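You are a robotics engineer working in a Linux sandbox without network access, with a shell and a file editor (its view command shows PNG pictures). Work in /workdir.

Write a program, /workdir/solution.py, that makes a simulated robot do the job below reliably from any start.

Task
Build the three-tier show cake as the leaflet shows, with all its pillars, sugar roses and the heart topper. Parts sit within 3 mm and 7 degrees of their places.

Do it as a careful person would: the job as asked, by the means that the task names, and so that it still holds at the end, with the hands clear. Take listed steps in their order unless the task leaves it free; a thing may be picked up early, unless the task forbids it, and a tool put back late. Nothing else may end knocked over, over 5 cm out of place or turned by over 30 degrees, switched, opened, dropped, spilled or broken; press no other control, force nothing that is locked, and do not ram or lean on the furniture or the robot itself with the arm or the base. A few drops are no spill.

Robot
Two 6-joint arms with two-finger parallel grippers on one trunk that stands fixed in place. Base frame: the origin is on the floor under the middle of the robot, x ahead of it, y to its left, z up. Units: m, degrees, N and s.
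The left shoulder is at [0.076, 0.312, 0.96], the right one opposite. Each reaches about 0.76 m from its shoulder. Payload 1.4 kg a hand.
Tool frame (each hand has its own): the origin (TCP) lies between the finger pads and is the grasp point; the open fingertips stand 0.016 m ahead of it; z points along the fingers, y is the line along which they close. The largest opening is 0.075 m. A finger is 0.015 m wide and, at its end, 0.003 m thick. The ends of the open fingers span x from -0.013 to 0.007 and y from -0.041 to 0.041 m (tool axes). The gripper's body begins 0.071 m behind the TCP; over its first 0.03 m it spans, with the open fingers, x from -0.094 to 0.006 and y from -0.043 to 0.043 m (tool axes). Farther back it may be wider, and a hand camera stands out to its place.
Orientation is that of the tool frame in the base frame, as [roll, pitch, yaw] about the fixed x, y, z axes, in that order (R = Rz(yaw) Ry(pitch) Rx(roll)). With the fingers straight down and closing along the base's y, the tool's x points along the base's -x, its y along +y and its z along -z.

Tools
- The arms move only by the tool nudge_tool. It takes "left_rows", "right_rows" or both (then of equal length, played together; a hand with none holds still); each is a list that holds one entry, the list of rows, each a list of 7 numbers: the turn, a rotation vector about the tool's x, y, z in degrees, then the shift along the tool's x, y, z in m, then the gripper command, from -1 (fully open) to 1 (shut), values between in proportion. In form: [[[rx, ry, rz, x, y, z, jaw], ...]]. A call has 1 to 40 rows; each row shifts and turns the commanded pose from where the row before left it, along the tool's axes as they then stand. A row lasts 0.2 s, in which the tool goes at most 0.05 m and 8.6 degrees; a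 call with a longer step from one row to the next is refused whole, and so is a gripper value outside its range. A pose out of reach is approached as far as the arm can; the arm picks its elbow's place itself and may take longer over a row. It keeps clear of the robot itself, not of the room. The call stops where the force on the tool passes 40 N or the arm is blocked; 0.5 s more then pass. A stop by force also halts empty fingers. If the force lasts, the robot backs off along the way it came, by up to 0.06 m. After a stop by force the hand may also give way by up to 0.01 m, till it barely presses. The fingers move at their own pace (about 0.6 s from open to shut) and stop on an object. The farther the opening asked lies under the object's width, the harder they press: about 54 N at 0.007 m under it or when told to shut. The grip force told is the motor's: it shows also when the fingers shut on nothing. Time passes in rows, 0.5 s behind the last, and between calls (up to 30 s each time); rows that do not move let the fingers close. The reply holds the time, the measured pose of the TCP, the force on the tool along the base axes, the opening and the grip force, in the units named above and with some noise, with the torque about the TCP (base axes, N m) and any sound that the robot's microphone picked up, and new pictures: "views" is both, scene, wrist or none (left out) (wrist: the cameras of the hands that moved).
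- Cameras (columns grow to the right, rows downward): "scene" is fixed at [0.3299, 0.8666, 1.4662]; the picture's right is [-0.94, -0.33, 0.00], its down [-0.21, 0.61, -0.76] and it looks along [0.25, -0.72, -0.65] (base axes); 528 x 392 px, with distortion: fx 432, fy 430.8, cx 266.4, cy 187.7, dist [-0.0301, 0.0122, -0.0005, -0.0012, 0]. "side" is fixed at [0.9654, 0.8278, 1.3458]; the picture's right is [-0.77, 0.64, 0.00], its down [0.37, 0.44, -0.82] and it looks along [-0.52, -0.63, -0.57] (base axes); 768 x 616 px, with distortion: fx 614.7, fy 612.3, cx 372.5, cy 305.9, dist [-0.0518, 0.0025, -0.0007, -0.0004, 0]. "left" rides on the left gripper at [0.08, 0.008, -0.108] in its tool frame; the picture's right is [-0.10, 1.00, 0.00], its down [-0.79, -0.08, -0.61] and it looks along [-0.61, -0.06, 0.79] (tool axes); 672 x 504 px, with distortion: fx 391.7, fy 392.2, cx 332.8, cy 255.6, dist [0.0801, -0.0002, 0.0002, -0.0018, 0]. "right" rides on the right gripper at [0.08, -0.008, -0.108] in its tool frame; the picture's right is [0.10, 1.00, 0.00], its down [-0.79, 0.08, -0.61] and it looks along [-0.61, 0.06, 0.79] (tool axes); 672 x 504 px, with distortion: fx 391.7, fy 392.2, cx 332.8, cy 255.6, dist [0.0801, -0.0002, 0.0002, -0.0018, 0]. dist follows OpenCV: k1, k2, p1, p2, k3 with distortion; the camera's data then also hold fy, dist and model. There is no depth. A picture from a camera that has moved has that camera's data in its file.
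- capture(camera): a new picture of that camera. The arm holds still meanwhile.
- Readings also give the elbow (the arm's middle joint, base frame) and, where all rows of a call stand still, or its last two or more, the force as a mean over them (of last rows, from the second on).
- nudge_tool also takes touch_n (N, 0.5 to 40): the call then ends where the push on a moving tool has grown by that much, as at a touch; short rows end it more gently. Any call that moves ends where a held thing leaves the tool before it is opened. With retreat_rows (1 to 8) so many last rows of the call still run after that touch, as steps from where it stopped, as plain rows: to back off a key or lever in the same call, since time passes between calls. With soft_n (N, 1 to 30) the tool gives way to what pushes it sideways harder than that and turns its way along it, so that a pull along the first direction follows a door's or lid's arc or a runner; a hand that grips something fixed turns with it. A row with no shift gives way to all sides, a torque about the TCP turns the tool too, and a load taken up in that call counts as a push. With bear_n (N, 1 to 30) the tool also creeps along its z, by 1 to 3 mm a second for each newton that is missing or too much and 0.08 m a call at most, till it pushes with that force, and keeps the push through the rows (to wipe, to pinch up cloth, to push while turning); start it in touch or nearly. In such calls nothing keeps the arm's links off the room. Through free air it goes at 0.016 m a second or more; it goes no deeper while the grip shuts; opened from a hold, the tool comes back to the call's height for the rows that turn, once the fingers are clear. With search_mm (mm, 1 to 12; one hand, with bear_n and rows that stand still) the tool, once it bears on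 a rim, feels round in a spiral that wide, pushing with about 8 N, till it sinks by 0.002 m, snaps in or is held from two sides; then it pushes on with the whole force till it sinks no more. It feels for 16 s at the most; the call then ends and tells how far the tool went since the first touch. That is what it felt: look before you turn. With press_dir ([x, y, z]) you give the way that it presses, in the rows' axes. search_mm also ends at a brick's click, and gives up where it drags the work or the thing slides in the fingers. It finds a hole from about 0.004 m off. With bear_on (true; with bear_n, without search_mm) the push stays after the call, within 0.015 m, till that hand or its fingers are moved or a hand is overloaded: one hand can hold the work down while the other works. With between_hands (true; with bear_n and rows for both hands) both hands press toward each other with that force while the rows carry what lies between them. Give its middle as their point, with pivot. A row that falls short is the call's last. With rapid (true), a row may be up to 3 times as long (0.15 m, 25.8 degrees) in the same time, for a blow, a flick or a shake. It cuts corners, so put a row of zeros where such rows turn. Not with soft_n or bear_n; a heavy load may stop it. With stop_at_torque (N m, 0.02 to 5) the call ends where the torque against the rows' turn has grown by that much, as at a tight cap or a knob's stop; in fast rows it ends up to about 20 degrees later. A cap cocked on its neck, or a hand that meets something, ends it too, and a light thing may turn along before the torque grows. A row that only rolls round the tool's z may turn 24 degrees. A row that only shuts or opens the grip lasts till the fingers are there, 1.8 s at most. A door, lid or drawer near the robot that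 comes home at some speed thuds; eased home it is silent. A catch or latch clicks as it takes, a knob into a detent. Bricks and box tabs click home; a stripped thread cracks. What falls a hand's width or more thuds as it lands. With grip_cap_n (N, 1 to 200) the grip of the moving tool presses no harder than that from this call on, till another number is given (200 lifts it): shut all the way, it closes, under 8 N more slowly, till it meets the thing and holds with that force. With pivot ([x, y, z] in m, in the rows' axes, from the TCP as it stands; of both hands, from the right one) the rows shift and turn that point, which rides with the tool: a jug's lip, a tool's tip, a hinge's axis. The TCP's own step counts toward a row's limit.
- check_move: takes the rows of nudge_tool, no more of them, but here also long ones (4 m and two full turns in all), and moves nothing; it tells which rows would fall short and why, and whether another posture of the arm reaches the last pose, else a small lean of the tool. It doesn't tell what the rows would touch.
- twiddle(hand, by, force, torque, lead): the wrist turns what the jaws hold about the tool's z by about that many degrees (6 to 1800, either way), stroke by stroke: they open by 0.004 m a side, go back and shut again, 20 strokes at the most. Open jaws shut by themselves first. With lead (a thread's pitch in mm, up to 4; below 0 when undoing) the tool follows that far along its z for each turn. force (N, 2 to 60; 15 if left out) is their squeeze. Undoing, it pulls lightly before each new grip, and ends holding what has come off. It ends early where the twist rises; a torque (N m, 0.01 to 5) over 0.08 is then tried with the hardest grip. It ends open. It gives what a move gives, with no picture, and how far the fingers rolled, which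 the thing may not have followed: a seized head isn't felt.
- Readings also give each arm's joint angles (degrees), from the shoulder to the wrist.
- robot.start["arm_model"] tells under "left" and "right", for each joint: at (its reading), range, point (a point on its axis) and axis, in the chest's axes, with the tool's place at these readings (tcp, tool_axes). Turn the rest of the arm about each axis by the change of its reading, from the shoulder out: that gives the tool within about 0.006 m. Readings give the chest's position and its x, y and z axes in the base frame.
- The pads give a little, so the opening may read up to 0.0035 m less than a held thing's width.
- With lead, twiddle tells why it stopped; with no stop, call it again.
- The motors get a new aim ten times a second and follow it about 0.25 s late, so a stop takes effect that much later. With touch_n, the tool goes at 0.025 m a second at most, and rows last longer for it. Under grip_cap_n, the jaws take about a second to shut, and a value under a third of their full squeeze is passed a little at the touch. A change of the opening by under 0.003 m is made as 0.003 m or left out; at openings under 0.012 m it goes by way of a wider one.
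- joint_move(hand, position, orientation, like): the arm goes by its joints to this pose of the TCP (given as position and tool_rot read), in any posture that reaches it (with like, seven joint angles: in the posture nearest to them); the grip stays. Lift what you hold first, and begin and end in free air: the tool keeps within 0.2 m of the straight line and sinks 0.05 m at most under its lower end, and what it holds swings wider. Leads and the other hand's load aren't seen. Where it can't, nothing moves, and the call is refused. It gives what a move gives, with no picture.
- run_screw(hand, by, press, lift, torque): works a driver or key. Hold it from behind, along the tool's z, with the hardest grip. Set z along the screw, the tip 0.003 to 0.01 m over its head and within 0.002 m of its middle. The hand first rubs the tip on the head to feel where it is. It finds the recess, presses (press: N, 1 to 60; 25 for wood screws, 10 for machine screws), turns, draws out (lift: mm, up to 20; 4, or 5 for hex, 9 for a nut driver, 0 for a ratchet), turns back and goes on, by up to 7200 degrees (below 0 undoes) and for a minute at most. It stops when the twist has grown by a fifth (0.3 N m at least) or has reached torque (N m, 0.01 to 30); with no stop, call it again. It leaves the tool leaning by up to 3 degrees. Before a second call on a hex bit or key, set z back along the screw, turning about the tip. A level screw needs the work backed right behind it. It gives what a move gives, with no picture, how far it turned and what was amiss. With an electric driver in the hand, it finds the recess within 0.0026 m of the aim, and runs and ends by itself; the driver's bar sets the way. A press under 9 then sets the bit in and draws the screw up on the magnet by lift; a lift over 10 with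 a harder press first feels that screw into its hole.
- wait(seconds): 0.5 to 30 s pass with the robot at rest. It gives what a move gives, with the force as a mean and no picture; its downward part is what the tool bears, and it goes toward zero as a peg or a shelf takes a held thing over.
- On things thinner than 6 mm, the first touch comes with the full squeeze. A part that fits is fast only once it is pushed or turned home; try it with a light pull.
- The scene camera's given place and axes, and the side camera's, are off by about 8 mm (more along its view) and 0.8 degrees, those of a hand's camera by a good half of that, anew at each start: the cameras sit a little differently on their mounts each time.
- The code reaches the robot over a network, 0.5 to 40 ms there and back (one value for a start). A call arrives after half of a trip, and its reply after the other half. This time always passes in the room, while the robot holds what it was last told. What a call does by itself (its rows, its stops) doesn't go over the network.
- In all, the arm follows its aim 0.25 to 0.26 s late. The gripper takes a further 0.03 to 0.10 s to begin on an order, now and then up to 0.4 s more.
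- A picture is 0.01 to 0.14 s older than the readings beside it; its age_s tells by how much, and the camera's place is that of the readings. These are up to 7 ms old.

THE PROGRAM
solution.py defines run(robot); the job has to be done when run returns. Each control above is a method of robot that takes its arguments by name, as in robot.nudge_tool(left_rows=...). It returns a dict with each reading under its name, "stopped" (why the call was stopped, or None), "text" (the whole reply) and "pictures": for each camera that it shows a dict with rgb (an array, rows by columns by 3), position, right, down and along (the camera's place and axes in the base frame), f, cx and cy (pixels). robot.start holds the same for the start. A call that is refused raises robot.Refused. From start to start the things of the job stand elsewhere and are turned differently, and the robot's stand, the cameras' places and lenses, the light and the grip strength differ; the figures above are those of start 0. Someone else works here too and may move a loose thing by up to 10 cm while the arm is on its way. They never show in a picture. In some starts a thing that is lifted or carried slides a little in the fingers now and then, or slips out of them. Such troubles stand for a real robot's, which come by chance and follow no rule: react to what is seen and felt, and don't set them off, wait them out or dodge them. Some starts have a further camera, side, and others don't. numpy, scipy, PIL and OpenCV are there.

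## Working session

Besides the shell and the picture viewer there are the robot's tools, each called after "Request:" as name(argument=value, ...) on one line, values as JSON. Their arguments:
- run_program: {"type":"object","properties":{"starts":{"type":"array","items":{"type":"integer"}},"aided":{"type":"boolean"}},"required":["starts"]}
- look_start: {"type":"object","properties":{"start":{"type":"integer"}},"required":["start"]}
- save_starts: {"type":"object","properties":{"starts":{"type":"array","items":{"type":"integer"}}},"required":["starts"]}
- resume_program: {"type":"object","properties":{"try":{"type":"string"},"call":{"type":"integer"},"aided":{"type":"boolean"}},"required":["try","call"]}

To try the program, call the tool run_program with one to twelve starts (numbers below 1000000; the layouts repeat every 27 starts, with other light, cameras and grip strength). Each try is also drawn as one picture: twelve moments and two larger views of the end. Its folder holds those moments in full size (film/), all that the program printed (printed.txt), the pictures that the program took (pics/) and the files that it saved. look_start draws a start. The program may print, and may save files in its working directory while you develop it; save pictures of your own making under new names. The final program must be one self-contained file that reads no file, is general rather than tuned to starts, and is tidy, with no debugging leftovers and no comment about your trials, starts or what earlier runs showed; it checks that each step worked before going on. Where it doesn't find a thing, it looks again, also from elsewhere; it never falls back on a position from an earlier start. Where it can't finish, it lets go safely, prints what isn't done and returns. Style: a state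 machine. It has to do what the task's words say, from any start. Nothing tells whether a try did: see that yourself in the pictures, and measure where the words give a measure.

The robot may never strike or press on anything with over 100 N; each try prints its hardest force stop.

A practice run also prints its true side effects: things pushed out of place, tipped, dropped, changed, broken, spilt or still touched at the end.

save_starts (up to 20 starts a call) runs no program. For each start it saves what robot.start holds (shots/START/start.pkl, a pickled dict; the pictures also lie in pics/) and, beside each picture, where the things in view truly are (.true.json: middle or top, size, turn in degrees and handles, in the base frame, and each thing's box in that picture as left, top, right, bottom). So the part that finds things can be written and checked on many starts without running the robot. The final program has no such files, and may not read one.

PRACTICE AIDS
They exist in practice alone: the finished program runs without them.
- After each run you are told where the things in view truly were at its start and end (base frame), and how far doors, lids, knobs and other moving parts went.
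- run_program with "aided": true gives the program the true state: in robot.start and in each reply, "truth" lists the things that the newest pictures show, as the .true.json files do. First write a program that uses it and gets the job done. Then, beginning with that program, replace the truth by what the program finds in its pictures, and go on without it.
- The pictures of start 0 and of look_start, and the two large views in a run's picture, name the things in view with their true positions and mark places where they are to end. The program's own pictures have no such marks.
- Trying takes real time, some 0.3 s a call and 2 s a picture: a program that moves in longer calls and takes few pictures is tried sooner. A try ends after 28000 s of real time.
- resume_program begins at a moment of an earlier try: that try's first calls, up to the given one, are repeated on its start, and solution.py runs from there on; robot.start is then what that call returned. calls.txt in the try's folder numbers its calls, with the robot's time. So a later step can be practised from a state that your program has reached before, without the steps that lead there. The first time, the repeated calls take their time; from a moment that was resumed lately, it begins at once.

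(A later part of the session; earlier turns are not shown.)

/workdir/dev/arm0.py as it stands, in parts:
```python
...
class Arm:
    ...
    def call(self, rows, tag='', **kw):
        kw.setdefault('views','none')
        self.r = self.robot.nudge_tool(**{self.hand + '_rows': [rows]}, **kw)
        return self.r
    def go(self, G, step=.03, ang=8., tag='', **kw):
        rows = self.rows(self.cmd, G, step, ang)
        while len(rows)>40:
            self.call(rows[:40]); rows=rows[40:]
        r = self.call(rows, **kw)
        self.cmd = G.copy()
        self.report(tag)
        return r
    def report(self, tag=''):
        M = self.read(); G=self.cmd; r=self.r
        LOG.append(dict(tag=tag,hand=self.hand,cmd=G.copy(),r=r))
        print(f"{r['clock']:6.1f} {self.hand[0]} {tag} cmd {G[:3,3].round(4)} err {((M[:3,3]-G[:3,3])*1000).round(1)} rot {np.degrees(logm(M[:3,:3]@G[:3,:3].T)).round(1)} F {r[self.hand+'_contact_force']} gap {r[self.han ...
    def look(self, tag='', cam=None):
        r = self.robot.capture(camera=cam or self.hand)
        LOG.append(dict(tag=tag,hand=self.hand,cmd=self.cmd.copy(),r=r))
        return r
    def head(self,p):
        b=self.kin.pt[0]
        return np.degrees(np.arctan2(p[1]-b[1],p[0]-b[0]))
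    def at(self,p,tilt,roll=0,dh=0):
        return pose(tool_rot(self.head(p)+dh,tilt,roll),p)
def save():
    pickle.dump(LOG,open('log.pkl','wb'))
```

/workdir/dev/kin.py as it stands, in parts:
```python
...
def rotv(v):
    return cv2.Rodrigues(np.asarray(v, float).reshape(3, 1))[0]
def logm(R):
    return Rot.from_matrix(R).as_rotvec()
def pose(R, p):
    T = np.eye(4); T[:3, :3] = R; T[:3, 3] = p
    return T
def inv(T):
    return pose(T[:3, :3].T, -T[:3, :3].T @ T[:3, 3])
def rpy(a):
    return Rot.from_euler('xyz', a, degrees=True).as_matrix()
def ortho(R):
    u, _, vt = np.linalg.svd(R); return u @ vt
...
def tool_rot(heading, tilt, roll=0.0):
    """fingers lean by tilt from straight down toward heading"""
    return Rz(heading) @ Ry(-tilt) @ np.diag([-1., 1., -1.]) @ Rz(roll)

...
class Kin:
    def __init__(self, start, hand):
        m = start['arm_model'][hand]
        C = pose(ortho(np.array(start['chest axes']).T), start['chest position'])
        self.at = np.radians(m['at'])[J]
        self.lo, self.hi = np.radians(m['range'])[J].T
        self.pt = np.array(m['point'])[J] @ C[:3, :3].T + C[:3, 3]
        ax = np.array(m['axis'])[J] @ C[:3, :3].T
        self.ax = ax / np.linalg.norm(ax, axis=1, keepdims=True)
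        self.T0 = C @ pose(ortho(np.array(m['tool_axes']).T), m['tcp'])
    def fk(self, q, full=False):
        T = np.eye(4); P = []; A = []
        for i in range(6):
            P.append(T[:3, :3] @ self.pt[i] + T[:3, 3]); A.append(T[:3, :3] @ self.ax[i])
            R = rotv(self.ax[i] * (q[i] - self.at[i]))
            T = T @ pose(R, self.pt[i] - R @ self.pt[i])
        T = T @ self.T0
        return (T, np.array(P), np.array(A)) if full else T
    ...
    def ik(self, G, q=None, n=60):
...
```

View /workdir/tmp/a.png

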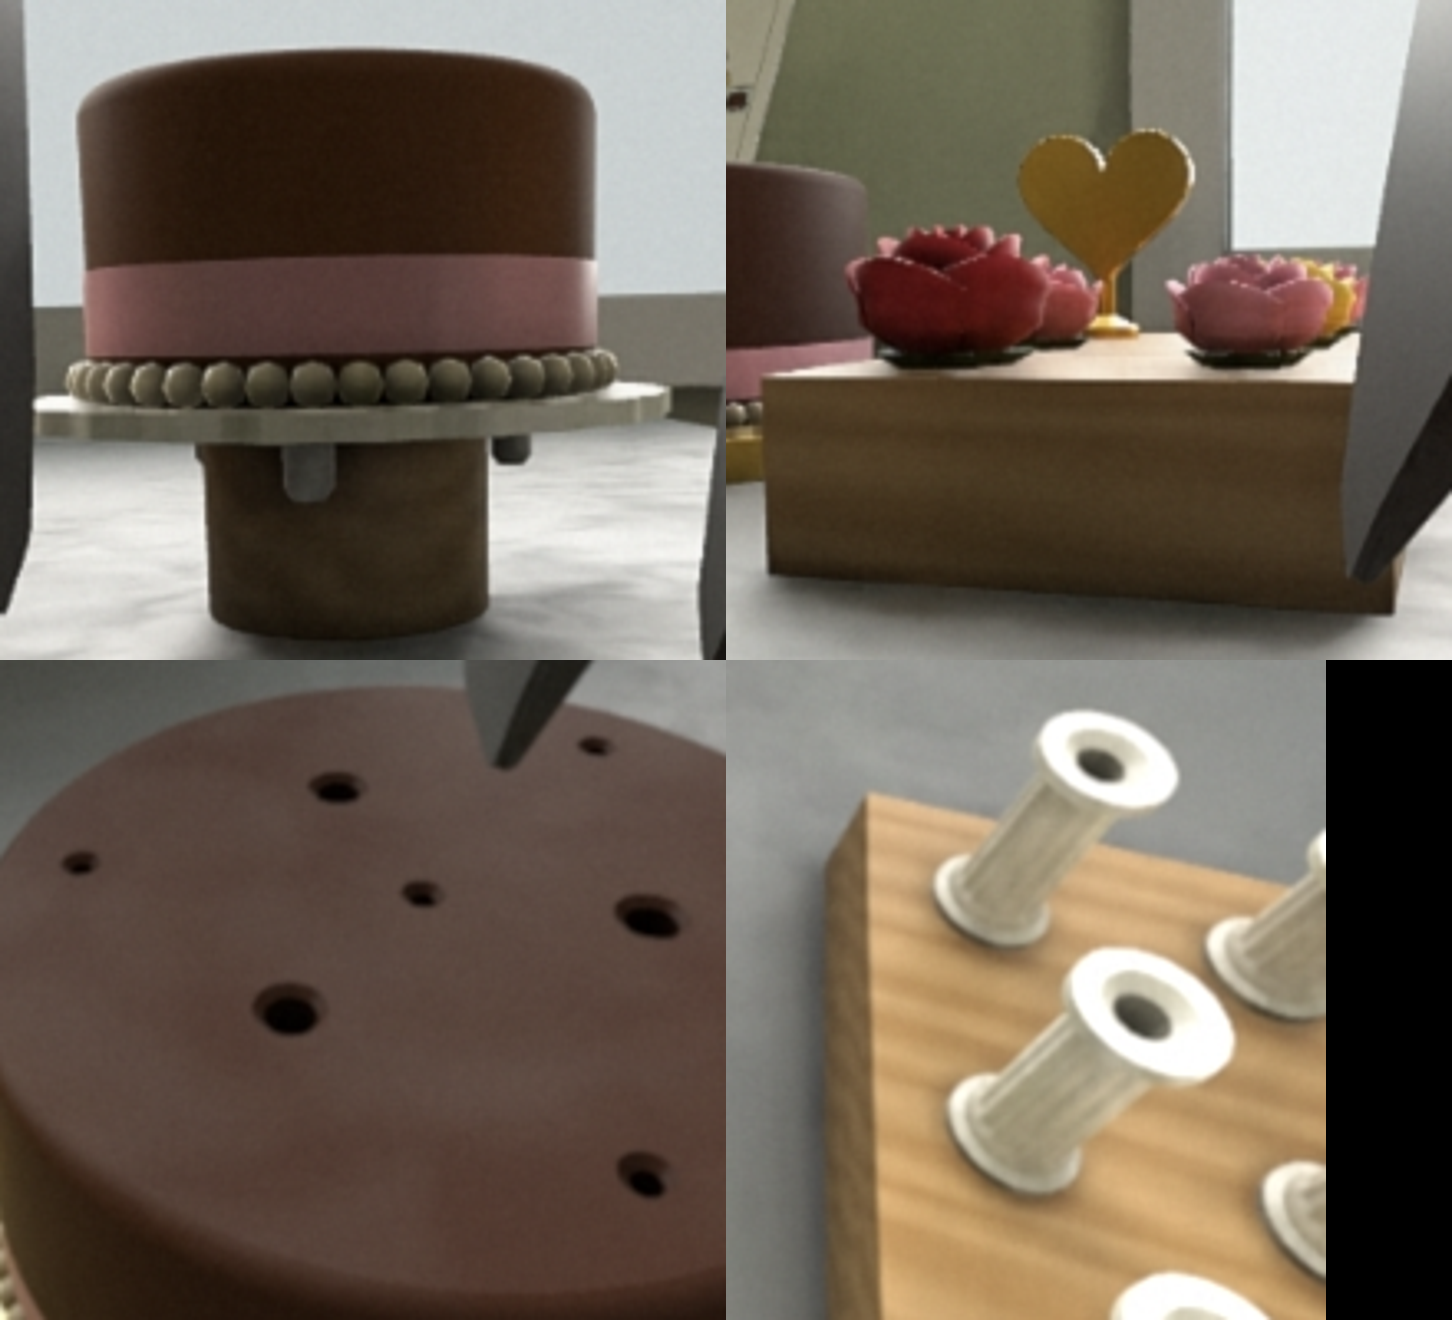

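```bash
cd /workdir; cat > dev/util.py <<'EOF'
import sys; sys.path.insert(0,'/workdir/dev')
from kin import *
import json,pickle,glob,os
from PIL import Image
np.set_printoptions(precision=4,suppress=True,linewidth=170)
def loadpic(f):
    d=json.load(open(f.replace('.png','.json'))); d['rgb']=np.array(Image.open(f).convert('RGB')); d['file']=f; return d
def campose(d):
    return pose(ortho(np.array([d['right'],d['down'],d['along']]).T),d['position'])
def proj(d,T,P):
    X=(np.atleast_2d(P)-T[:3,3])@T[:3,:3]; x=X[:,0]/X[:,2]; y=X[:,1]/X[:,2]
    k1,k2,p1,p2,k3=d['dist']; r2=x*x+y*y; g=1+k1*r2+k2*r2*r2
    return np.c_[d['f']*(x*g+2*p1*x*y+p2*(r2+2*x*x))+d['cx'], d['fy']*(y*g+p1*(r2+2*y*y)+2*p2*x*y)+d['cy']]
def truth(s):
    d={}
    for c in ['scene','side','left','right']:
        f=f'/workdir/shots/{s}/pics/000_{c}.true.json'
        if os.path.exists(f):
            for t in json.load(open(f))['things']: d[(t['name'],tuple(t['centre']))]=t
    return list(d.values())
def circle(c,r,n=60):
    a=np.linspace(0,2*np.pi,n,endpoint=False); return np.array(c)+r*np.c_[np.cos(a),np.sin(a),0*a]
def grid(ims,out,cols=2):
    w=max(i.shape[1] for i in ims);h=max(i.shape[0] for i in ims); cols=min(cols,len(ims))
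    W=np.zeros((h*((len(ims)+cols-1)//cols),w*cols,3),np.uint8)
    for k,i in enumerate(ims): W[(k//cols)*h:(k//cols)*h+i.shape[0],(k%cols)*w:(k%cols)*w+i.shape[1]]=i
    Image.fromarray(W).save('/workdir/tmp/'+out+'.png')
EOF
cat > dev/t2.py <<'EOF'
from util import *
ims=[]
for f in ['004_start0/pics/006_left','004_start0/pics/008_left','004_start0/pics/016_right','004_start0/pics/020_right']:
    d=loadpic('runs/'+f+'.png'); T=campose(d); im=d['rgb'].copy()
    for t in truth(0):
        r={'large':.1,'mediu':.065,'small':.043}.get(t['name'][:5],t['size'][0]/2)
        P=circle([*t['centre'][:2],t['foot_top_z'][1]],r)
        if (((P-T[:3,3])@T[:3,2])<.03).any(): continue
        for u in proj(d,T,P): cv2.circle(im,(int(u[0]),int(u[1])),1,(0,255,0),-1)
    ims.append(im[::-1,::-1])
grid(ims,'a')
for s in range(6):
    st=pickle.load(open(f'shots/{s}/start.pkl','rb'))
    for h in ['left','right']:
        p=st['pictures'][h]; M=pose(rpy(st[h+'_tool_rot']),st[h+'_position']); X=inv(M)@campose(p)
        print(s,h,X[:3,3],np.degrees(logm(X[:3,:3])),p['f'],p['cx'],p['cy'],p['dist'],p['rgb'].shape)
EOF
PYTHONPATH=dev python3 dev/t2.py
```

```text
Traceback (most recent call last):
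  File "/workdir/dev/t2.py", line 1, in <module>
    from util import *
  File "/workdir/dev/util.py", line 2, in <module>
    from kin import *
  File "/workdir/dev/kin.py", line 1, in <module>
    import numpy as np, cv2
ModuleNotFoundError: No module named 'cv2'
```

View /workdir/tmp/a.png

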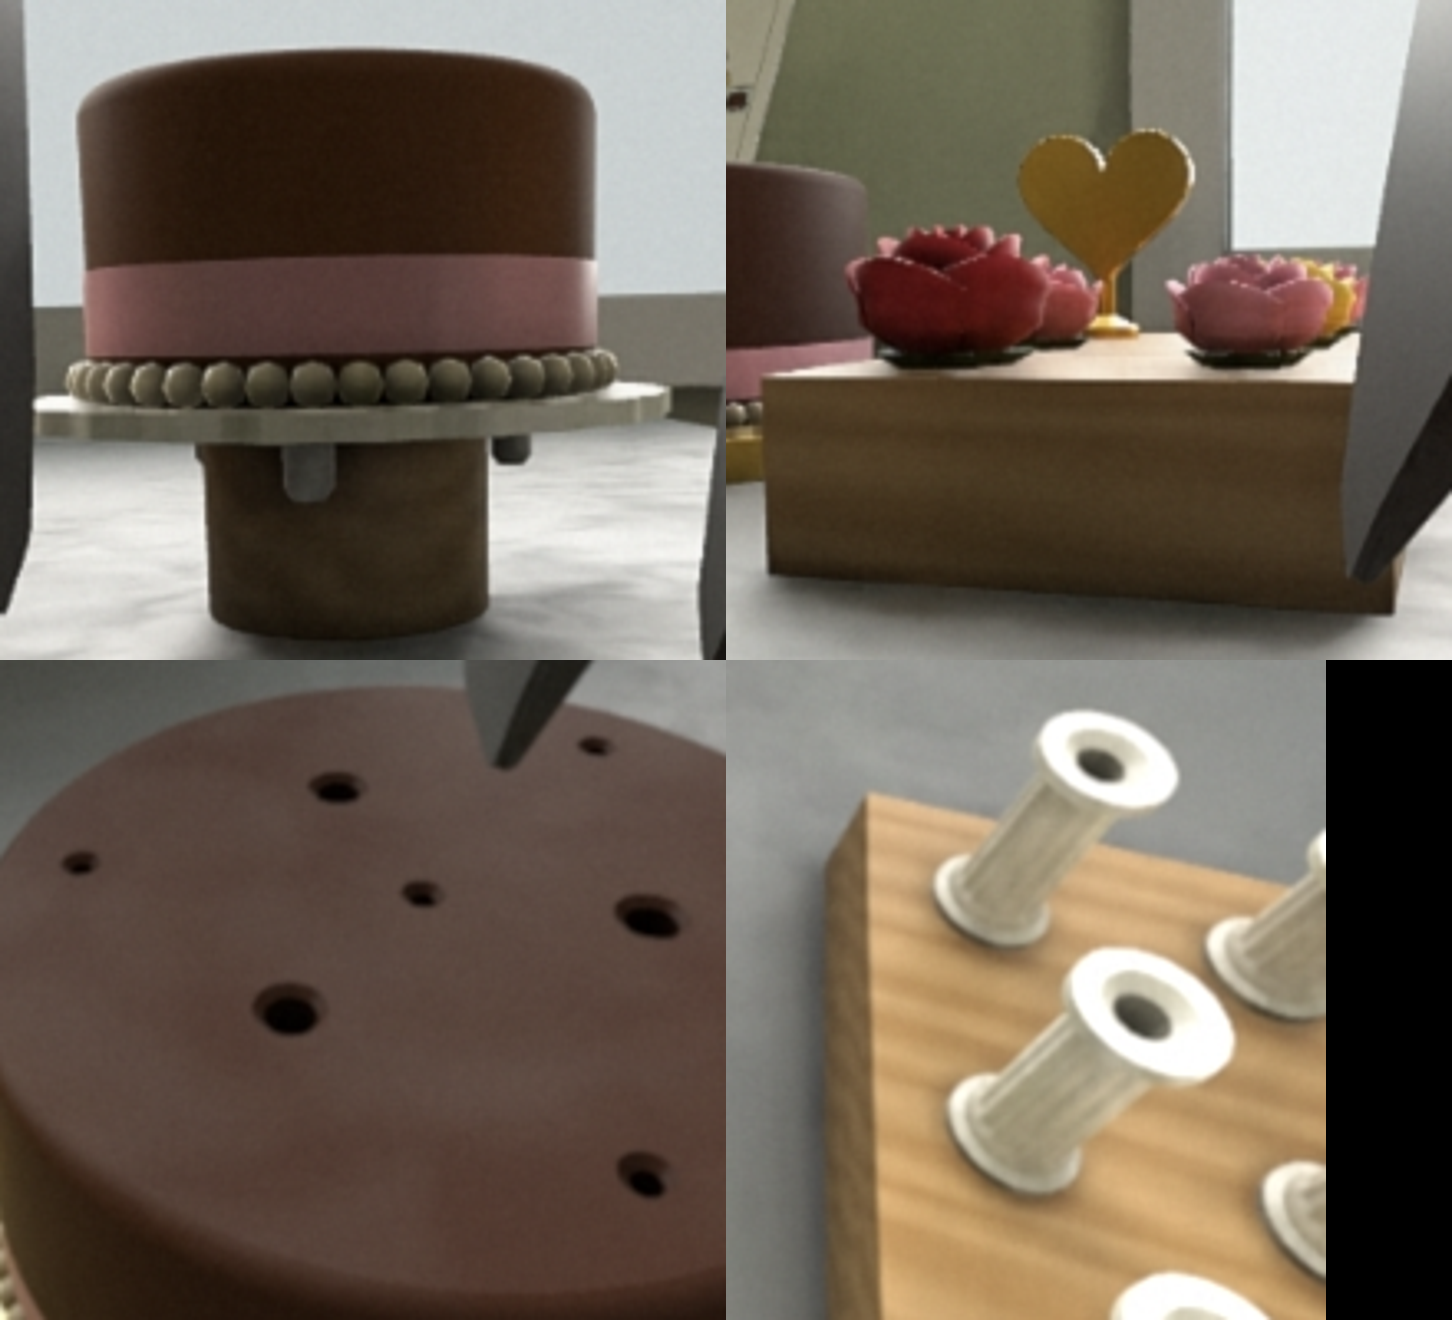

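```bash
cd /workdir; python3 dev/t2.py
```

```text
0 left [ 0.0807  0.0077 -0.1084] [-28.4183 -31.5449  91.8385] 391.7 332.8 255.6 [ 0.0801 -0.0002  0.0002 -0.0018  0.    ] (504, 672, 3)
0 right [ 0.0789 -0.0076 -0.1081] [-30.5257 -27.834   81.1353] 391.7 332.8 255.6 [ 0.0801 -0.0002  0.0002 -0.0018  0.    ] (504, 672, 3)
1 left [ 0.0805  0.0076 -0.108 ] [-28.567  -31.4072  91.636 ] 391.7 332.8 255.6 [ 0.0801 -0.0002  0.0002 -0.0018  0.    ] (504, 672, 3)
1 right [ 0.079  -0.0073 -0.1078] [-30.6278 -27.8088  81.0157] 391.7 332.8 255.6 [ 0.0801 -0.0002  0.0002 -0.0018  0.    ] (504, 672, 3)
2 left [ 0.0793  0.0077 -0.1078] [-28.4418 -31.2609  91.8695] 391.7 332.8 255.6 [ 0.0801 -0.0002  0.0002 -0.0018  0.    ] (504, 672, 3)
2 right [ 0.0806 -0.0078 -0.1078] [-30.6112 -27.6484  81.1352] 391.7 332.8 255.6 [ 0.0801 -0.0002  0.0002 -0.0018  0.    ] (504, 672, 3)
3 left [ 0.0796  0.0083 -0.1079] [-28.4964 -31.349   91.6677] 391.7 332.8 255.6 [ 0.0801 -0.0002  0.0002 -0.0018  0.    ] (504, 672, 3)
3 right [ 0.0801 -0.0089 -0.1076] [-30.5656 -27.6975  81.1134] 391.7 332.8 255.6 [ 0.0801 -0.0002  0.0002 -0.0018  0.    ] (504, 672, 3)
4 left [ 0.08    0.0082 -0.1077] [-28.4423 -31.3412  91.8261] 391.7 332.8 255.6 [ 0.0801 -0.0002  0.0002 -0.0018  0.    ] (504, 672, 3)
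4 right [ 0.0794 -0.0084 -0.1075] [-30.5375 -27.7166  81.1142] 391.7 332.8 255.6 [ 0.0801 -0.0002  0.0002 -0.0018  0.    ] (504, 672, 3)
5 left [ 0.0807  0.0078 -0.1078] [-28.5575 -31.2728  91.6879] 391.7 332.8 255.6 [ 0.0801 -0.0002  0.0002 -0.0018  0.    ] (504, 672, 3)
5 right [ 0.0789 -0.0077 -0.1075] [-30.7224 -27.6705  81.0812] 391.7 332.8 255.6 [ 0.0801 -0.0002  0.0002 -0.0018  0.    ] (504, 672, 3)
```

View /workdir/tmp/a.png

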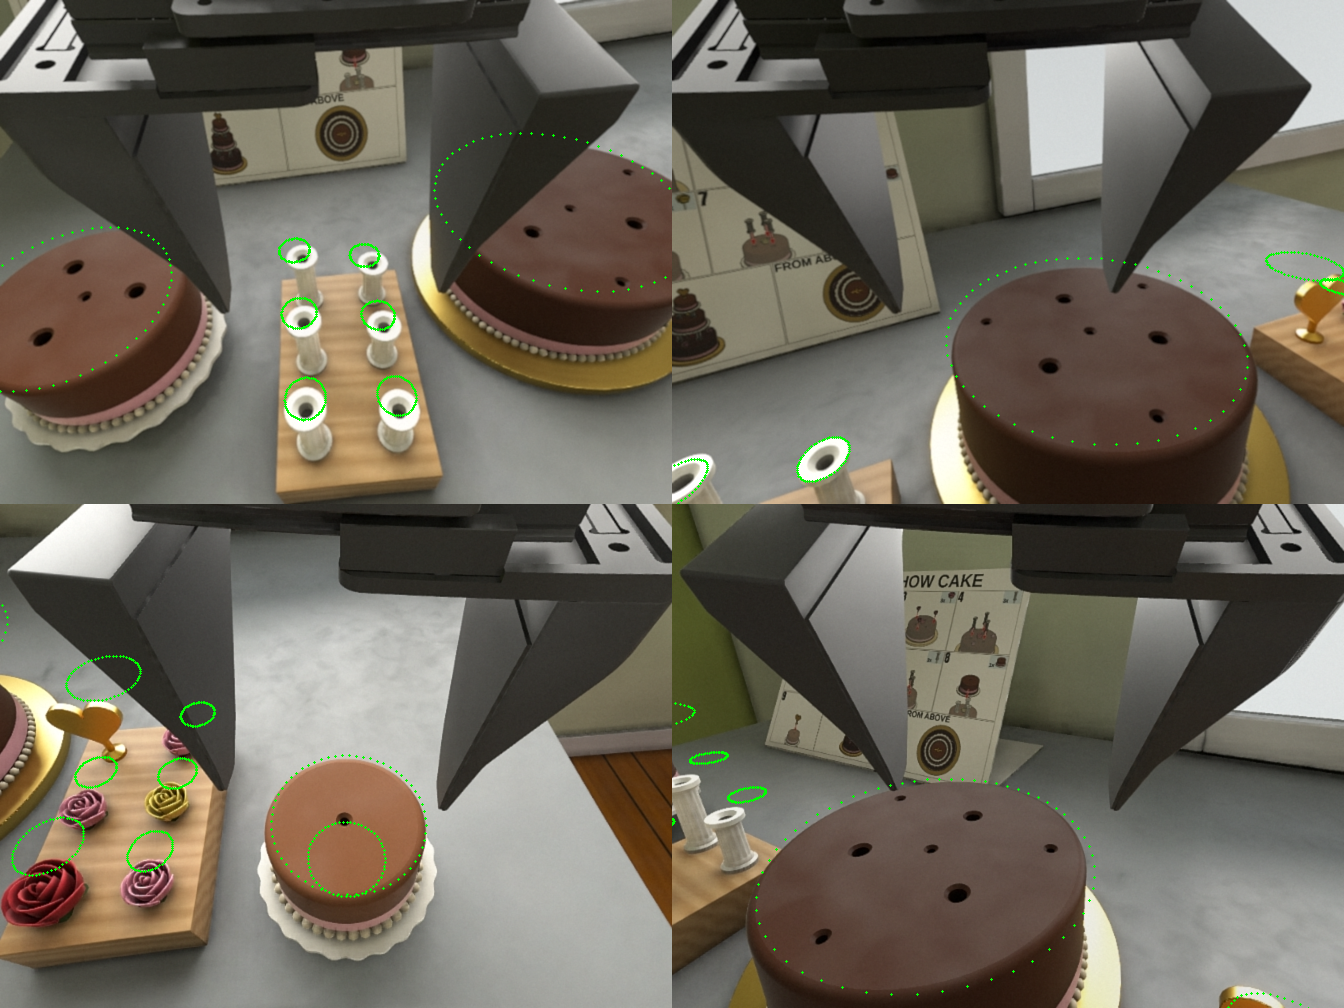

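```bash
cd /workdir; cat >> dev/arm0.py <<'EOF'
CAM={'left':pose(rotv(np.radians([-28.45,-31.35,91.75])),[.08,.008,-.108]),'right':pose(rotv(np.radians([-30.6,-27.72,81.1])),[.08,-.008,-.108])}
HP=np.array([[0,.04,.016],[0,-.04,.016],[.08,0,-.108],[.09,0,-.09],[.09,0,-.125],[0,.075,-.07],[0,-.075,-.07],[-.094,.075,-.07],[-.094,-.075,-.07],[-.044,0,-.17],[-.044,0,-.2]])
def low(kin,q):
    T,P,A=kin.fk(q,True); X=HP@T[:3,:3].T+T[:3,3]; X[-2:,2]-=.04
    X=np.vstack([X,P[3:]-[0,0,.04]])
    m=X[:,0]>.33
    return X[m,2].min() if m.any() else 1.2, X[:,0].max(), np.abs(X[:,1]).max(), X[:9,0].min()
def jgo(self,q1,tag='',**kw):
    q0,_=self.kin.ik(self.cmd,np.radians(self.r[self.hand+'_joint angles'])[J])
    n=int(np.ceil(np.abs(q1-q0).max()/np.radians(4)))+1
    rows=[];A=self.cmd
    for s in np.linspace(0,1,n+1)[1:]:
        G=self.kin.fk(q0+(q1-q0)*s); rows+=self.rows(A,G,.045,8.4); A=G
    while len(rows)>40:
        self.call(rows[:40]); rows=rows[40:]
    r=self.call(rows,**kw); self.cmd=A; self.report(tag); return r
Arm.jgo=jgo
EOF
cat > dev/e3.py <<'EOF'
def run(robot):
    np.set_printoptions(suppress=True,linewidth=200)
    A={h:Arm(robot,h) for h in ['left','right']}
    T={}
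    for t in robot.start['truth']: T[t['name']]=np.array(t['centre'])
    rng=np.random.default_rng(int(T['large dummy tier'][0]*1e3))
    pickle.dump({k:v for k,v in robot.start.items() if k!='pictures'},open('start.pkl','wb'))
    for h,a in A.items():
        q0=a.kin.at.copy(); qh=q0.copy(); n=0
        own=T.get('medium dummy tier' if h=='left' else 'small dummy tier',T['large dummy tier'])
        for it in range(4000):
            tgt=T['large dummy tier'] if n%4<3 else own
            if n%8==3: tgt=(own+T['large dummy tier'])/2
            R=tool_rot(a.head(tgt)+rng.uniform(-50,50),rng.uniform(-10,60),rng.uniform(-100,100)*(n%2)+rng.uniform(-15,15))
            C=R@CAM[h][:3,:3]; d=C@np.array([rng.uniform(-.15,.15),-.2,1]); d/=np.linalg.norm(d)
            pc=tgt+[0,0,.02]-d*rng.uniform(.2,.33)
            G=pose(R,pc-R@CAM[h][:3,3])
            if G[2,3]<.88: continue
            q,e=a.kin.ik(G,q0,25)
            if e>1e-4 or (q<a.kin.lo+.1).any() or (q>a.kin.hi-.1).any() or q[2]<.35: continue
            L=np.array([low(a.kin,q0+(q-q0)*s) for s in np.linspace(0,1,8)])
            if L[:,0].min()<.875 or L[:,1].max()>.72 or L[:,2].max()>.62 or L[2:,3].min()<.22: continue
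            a.jgo(q,tag='cal'); a.look('cal'); q0=q; n+=1
            if n==16: break
        q,e=a.kin.ik(a.at([.36,a.kin.pt[0][1]*1.3,1.02],15),q0); a.jgo(q,tag='up')
        a.go(a.at([.45,a.kin.pt[0][1]*1.7,.93],5),tag='fing')
        for j in [-1,0,.9,-1]:
            a.jaw=j; a.call([[0,0,0,0,0,0,j]]); a.report('jaw'); a.look('jaw')
        a.jgo(qh,tag='home')
    save()
EOF
cat dev/kin.py dev/arm0.py dev/e3.py > solution.py
```

```text
(no output)
```

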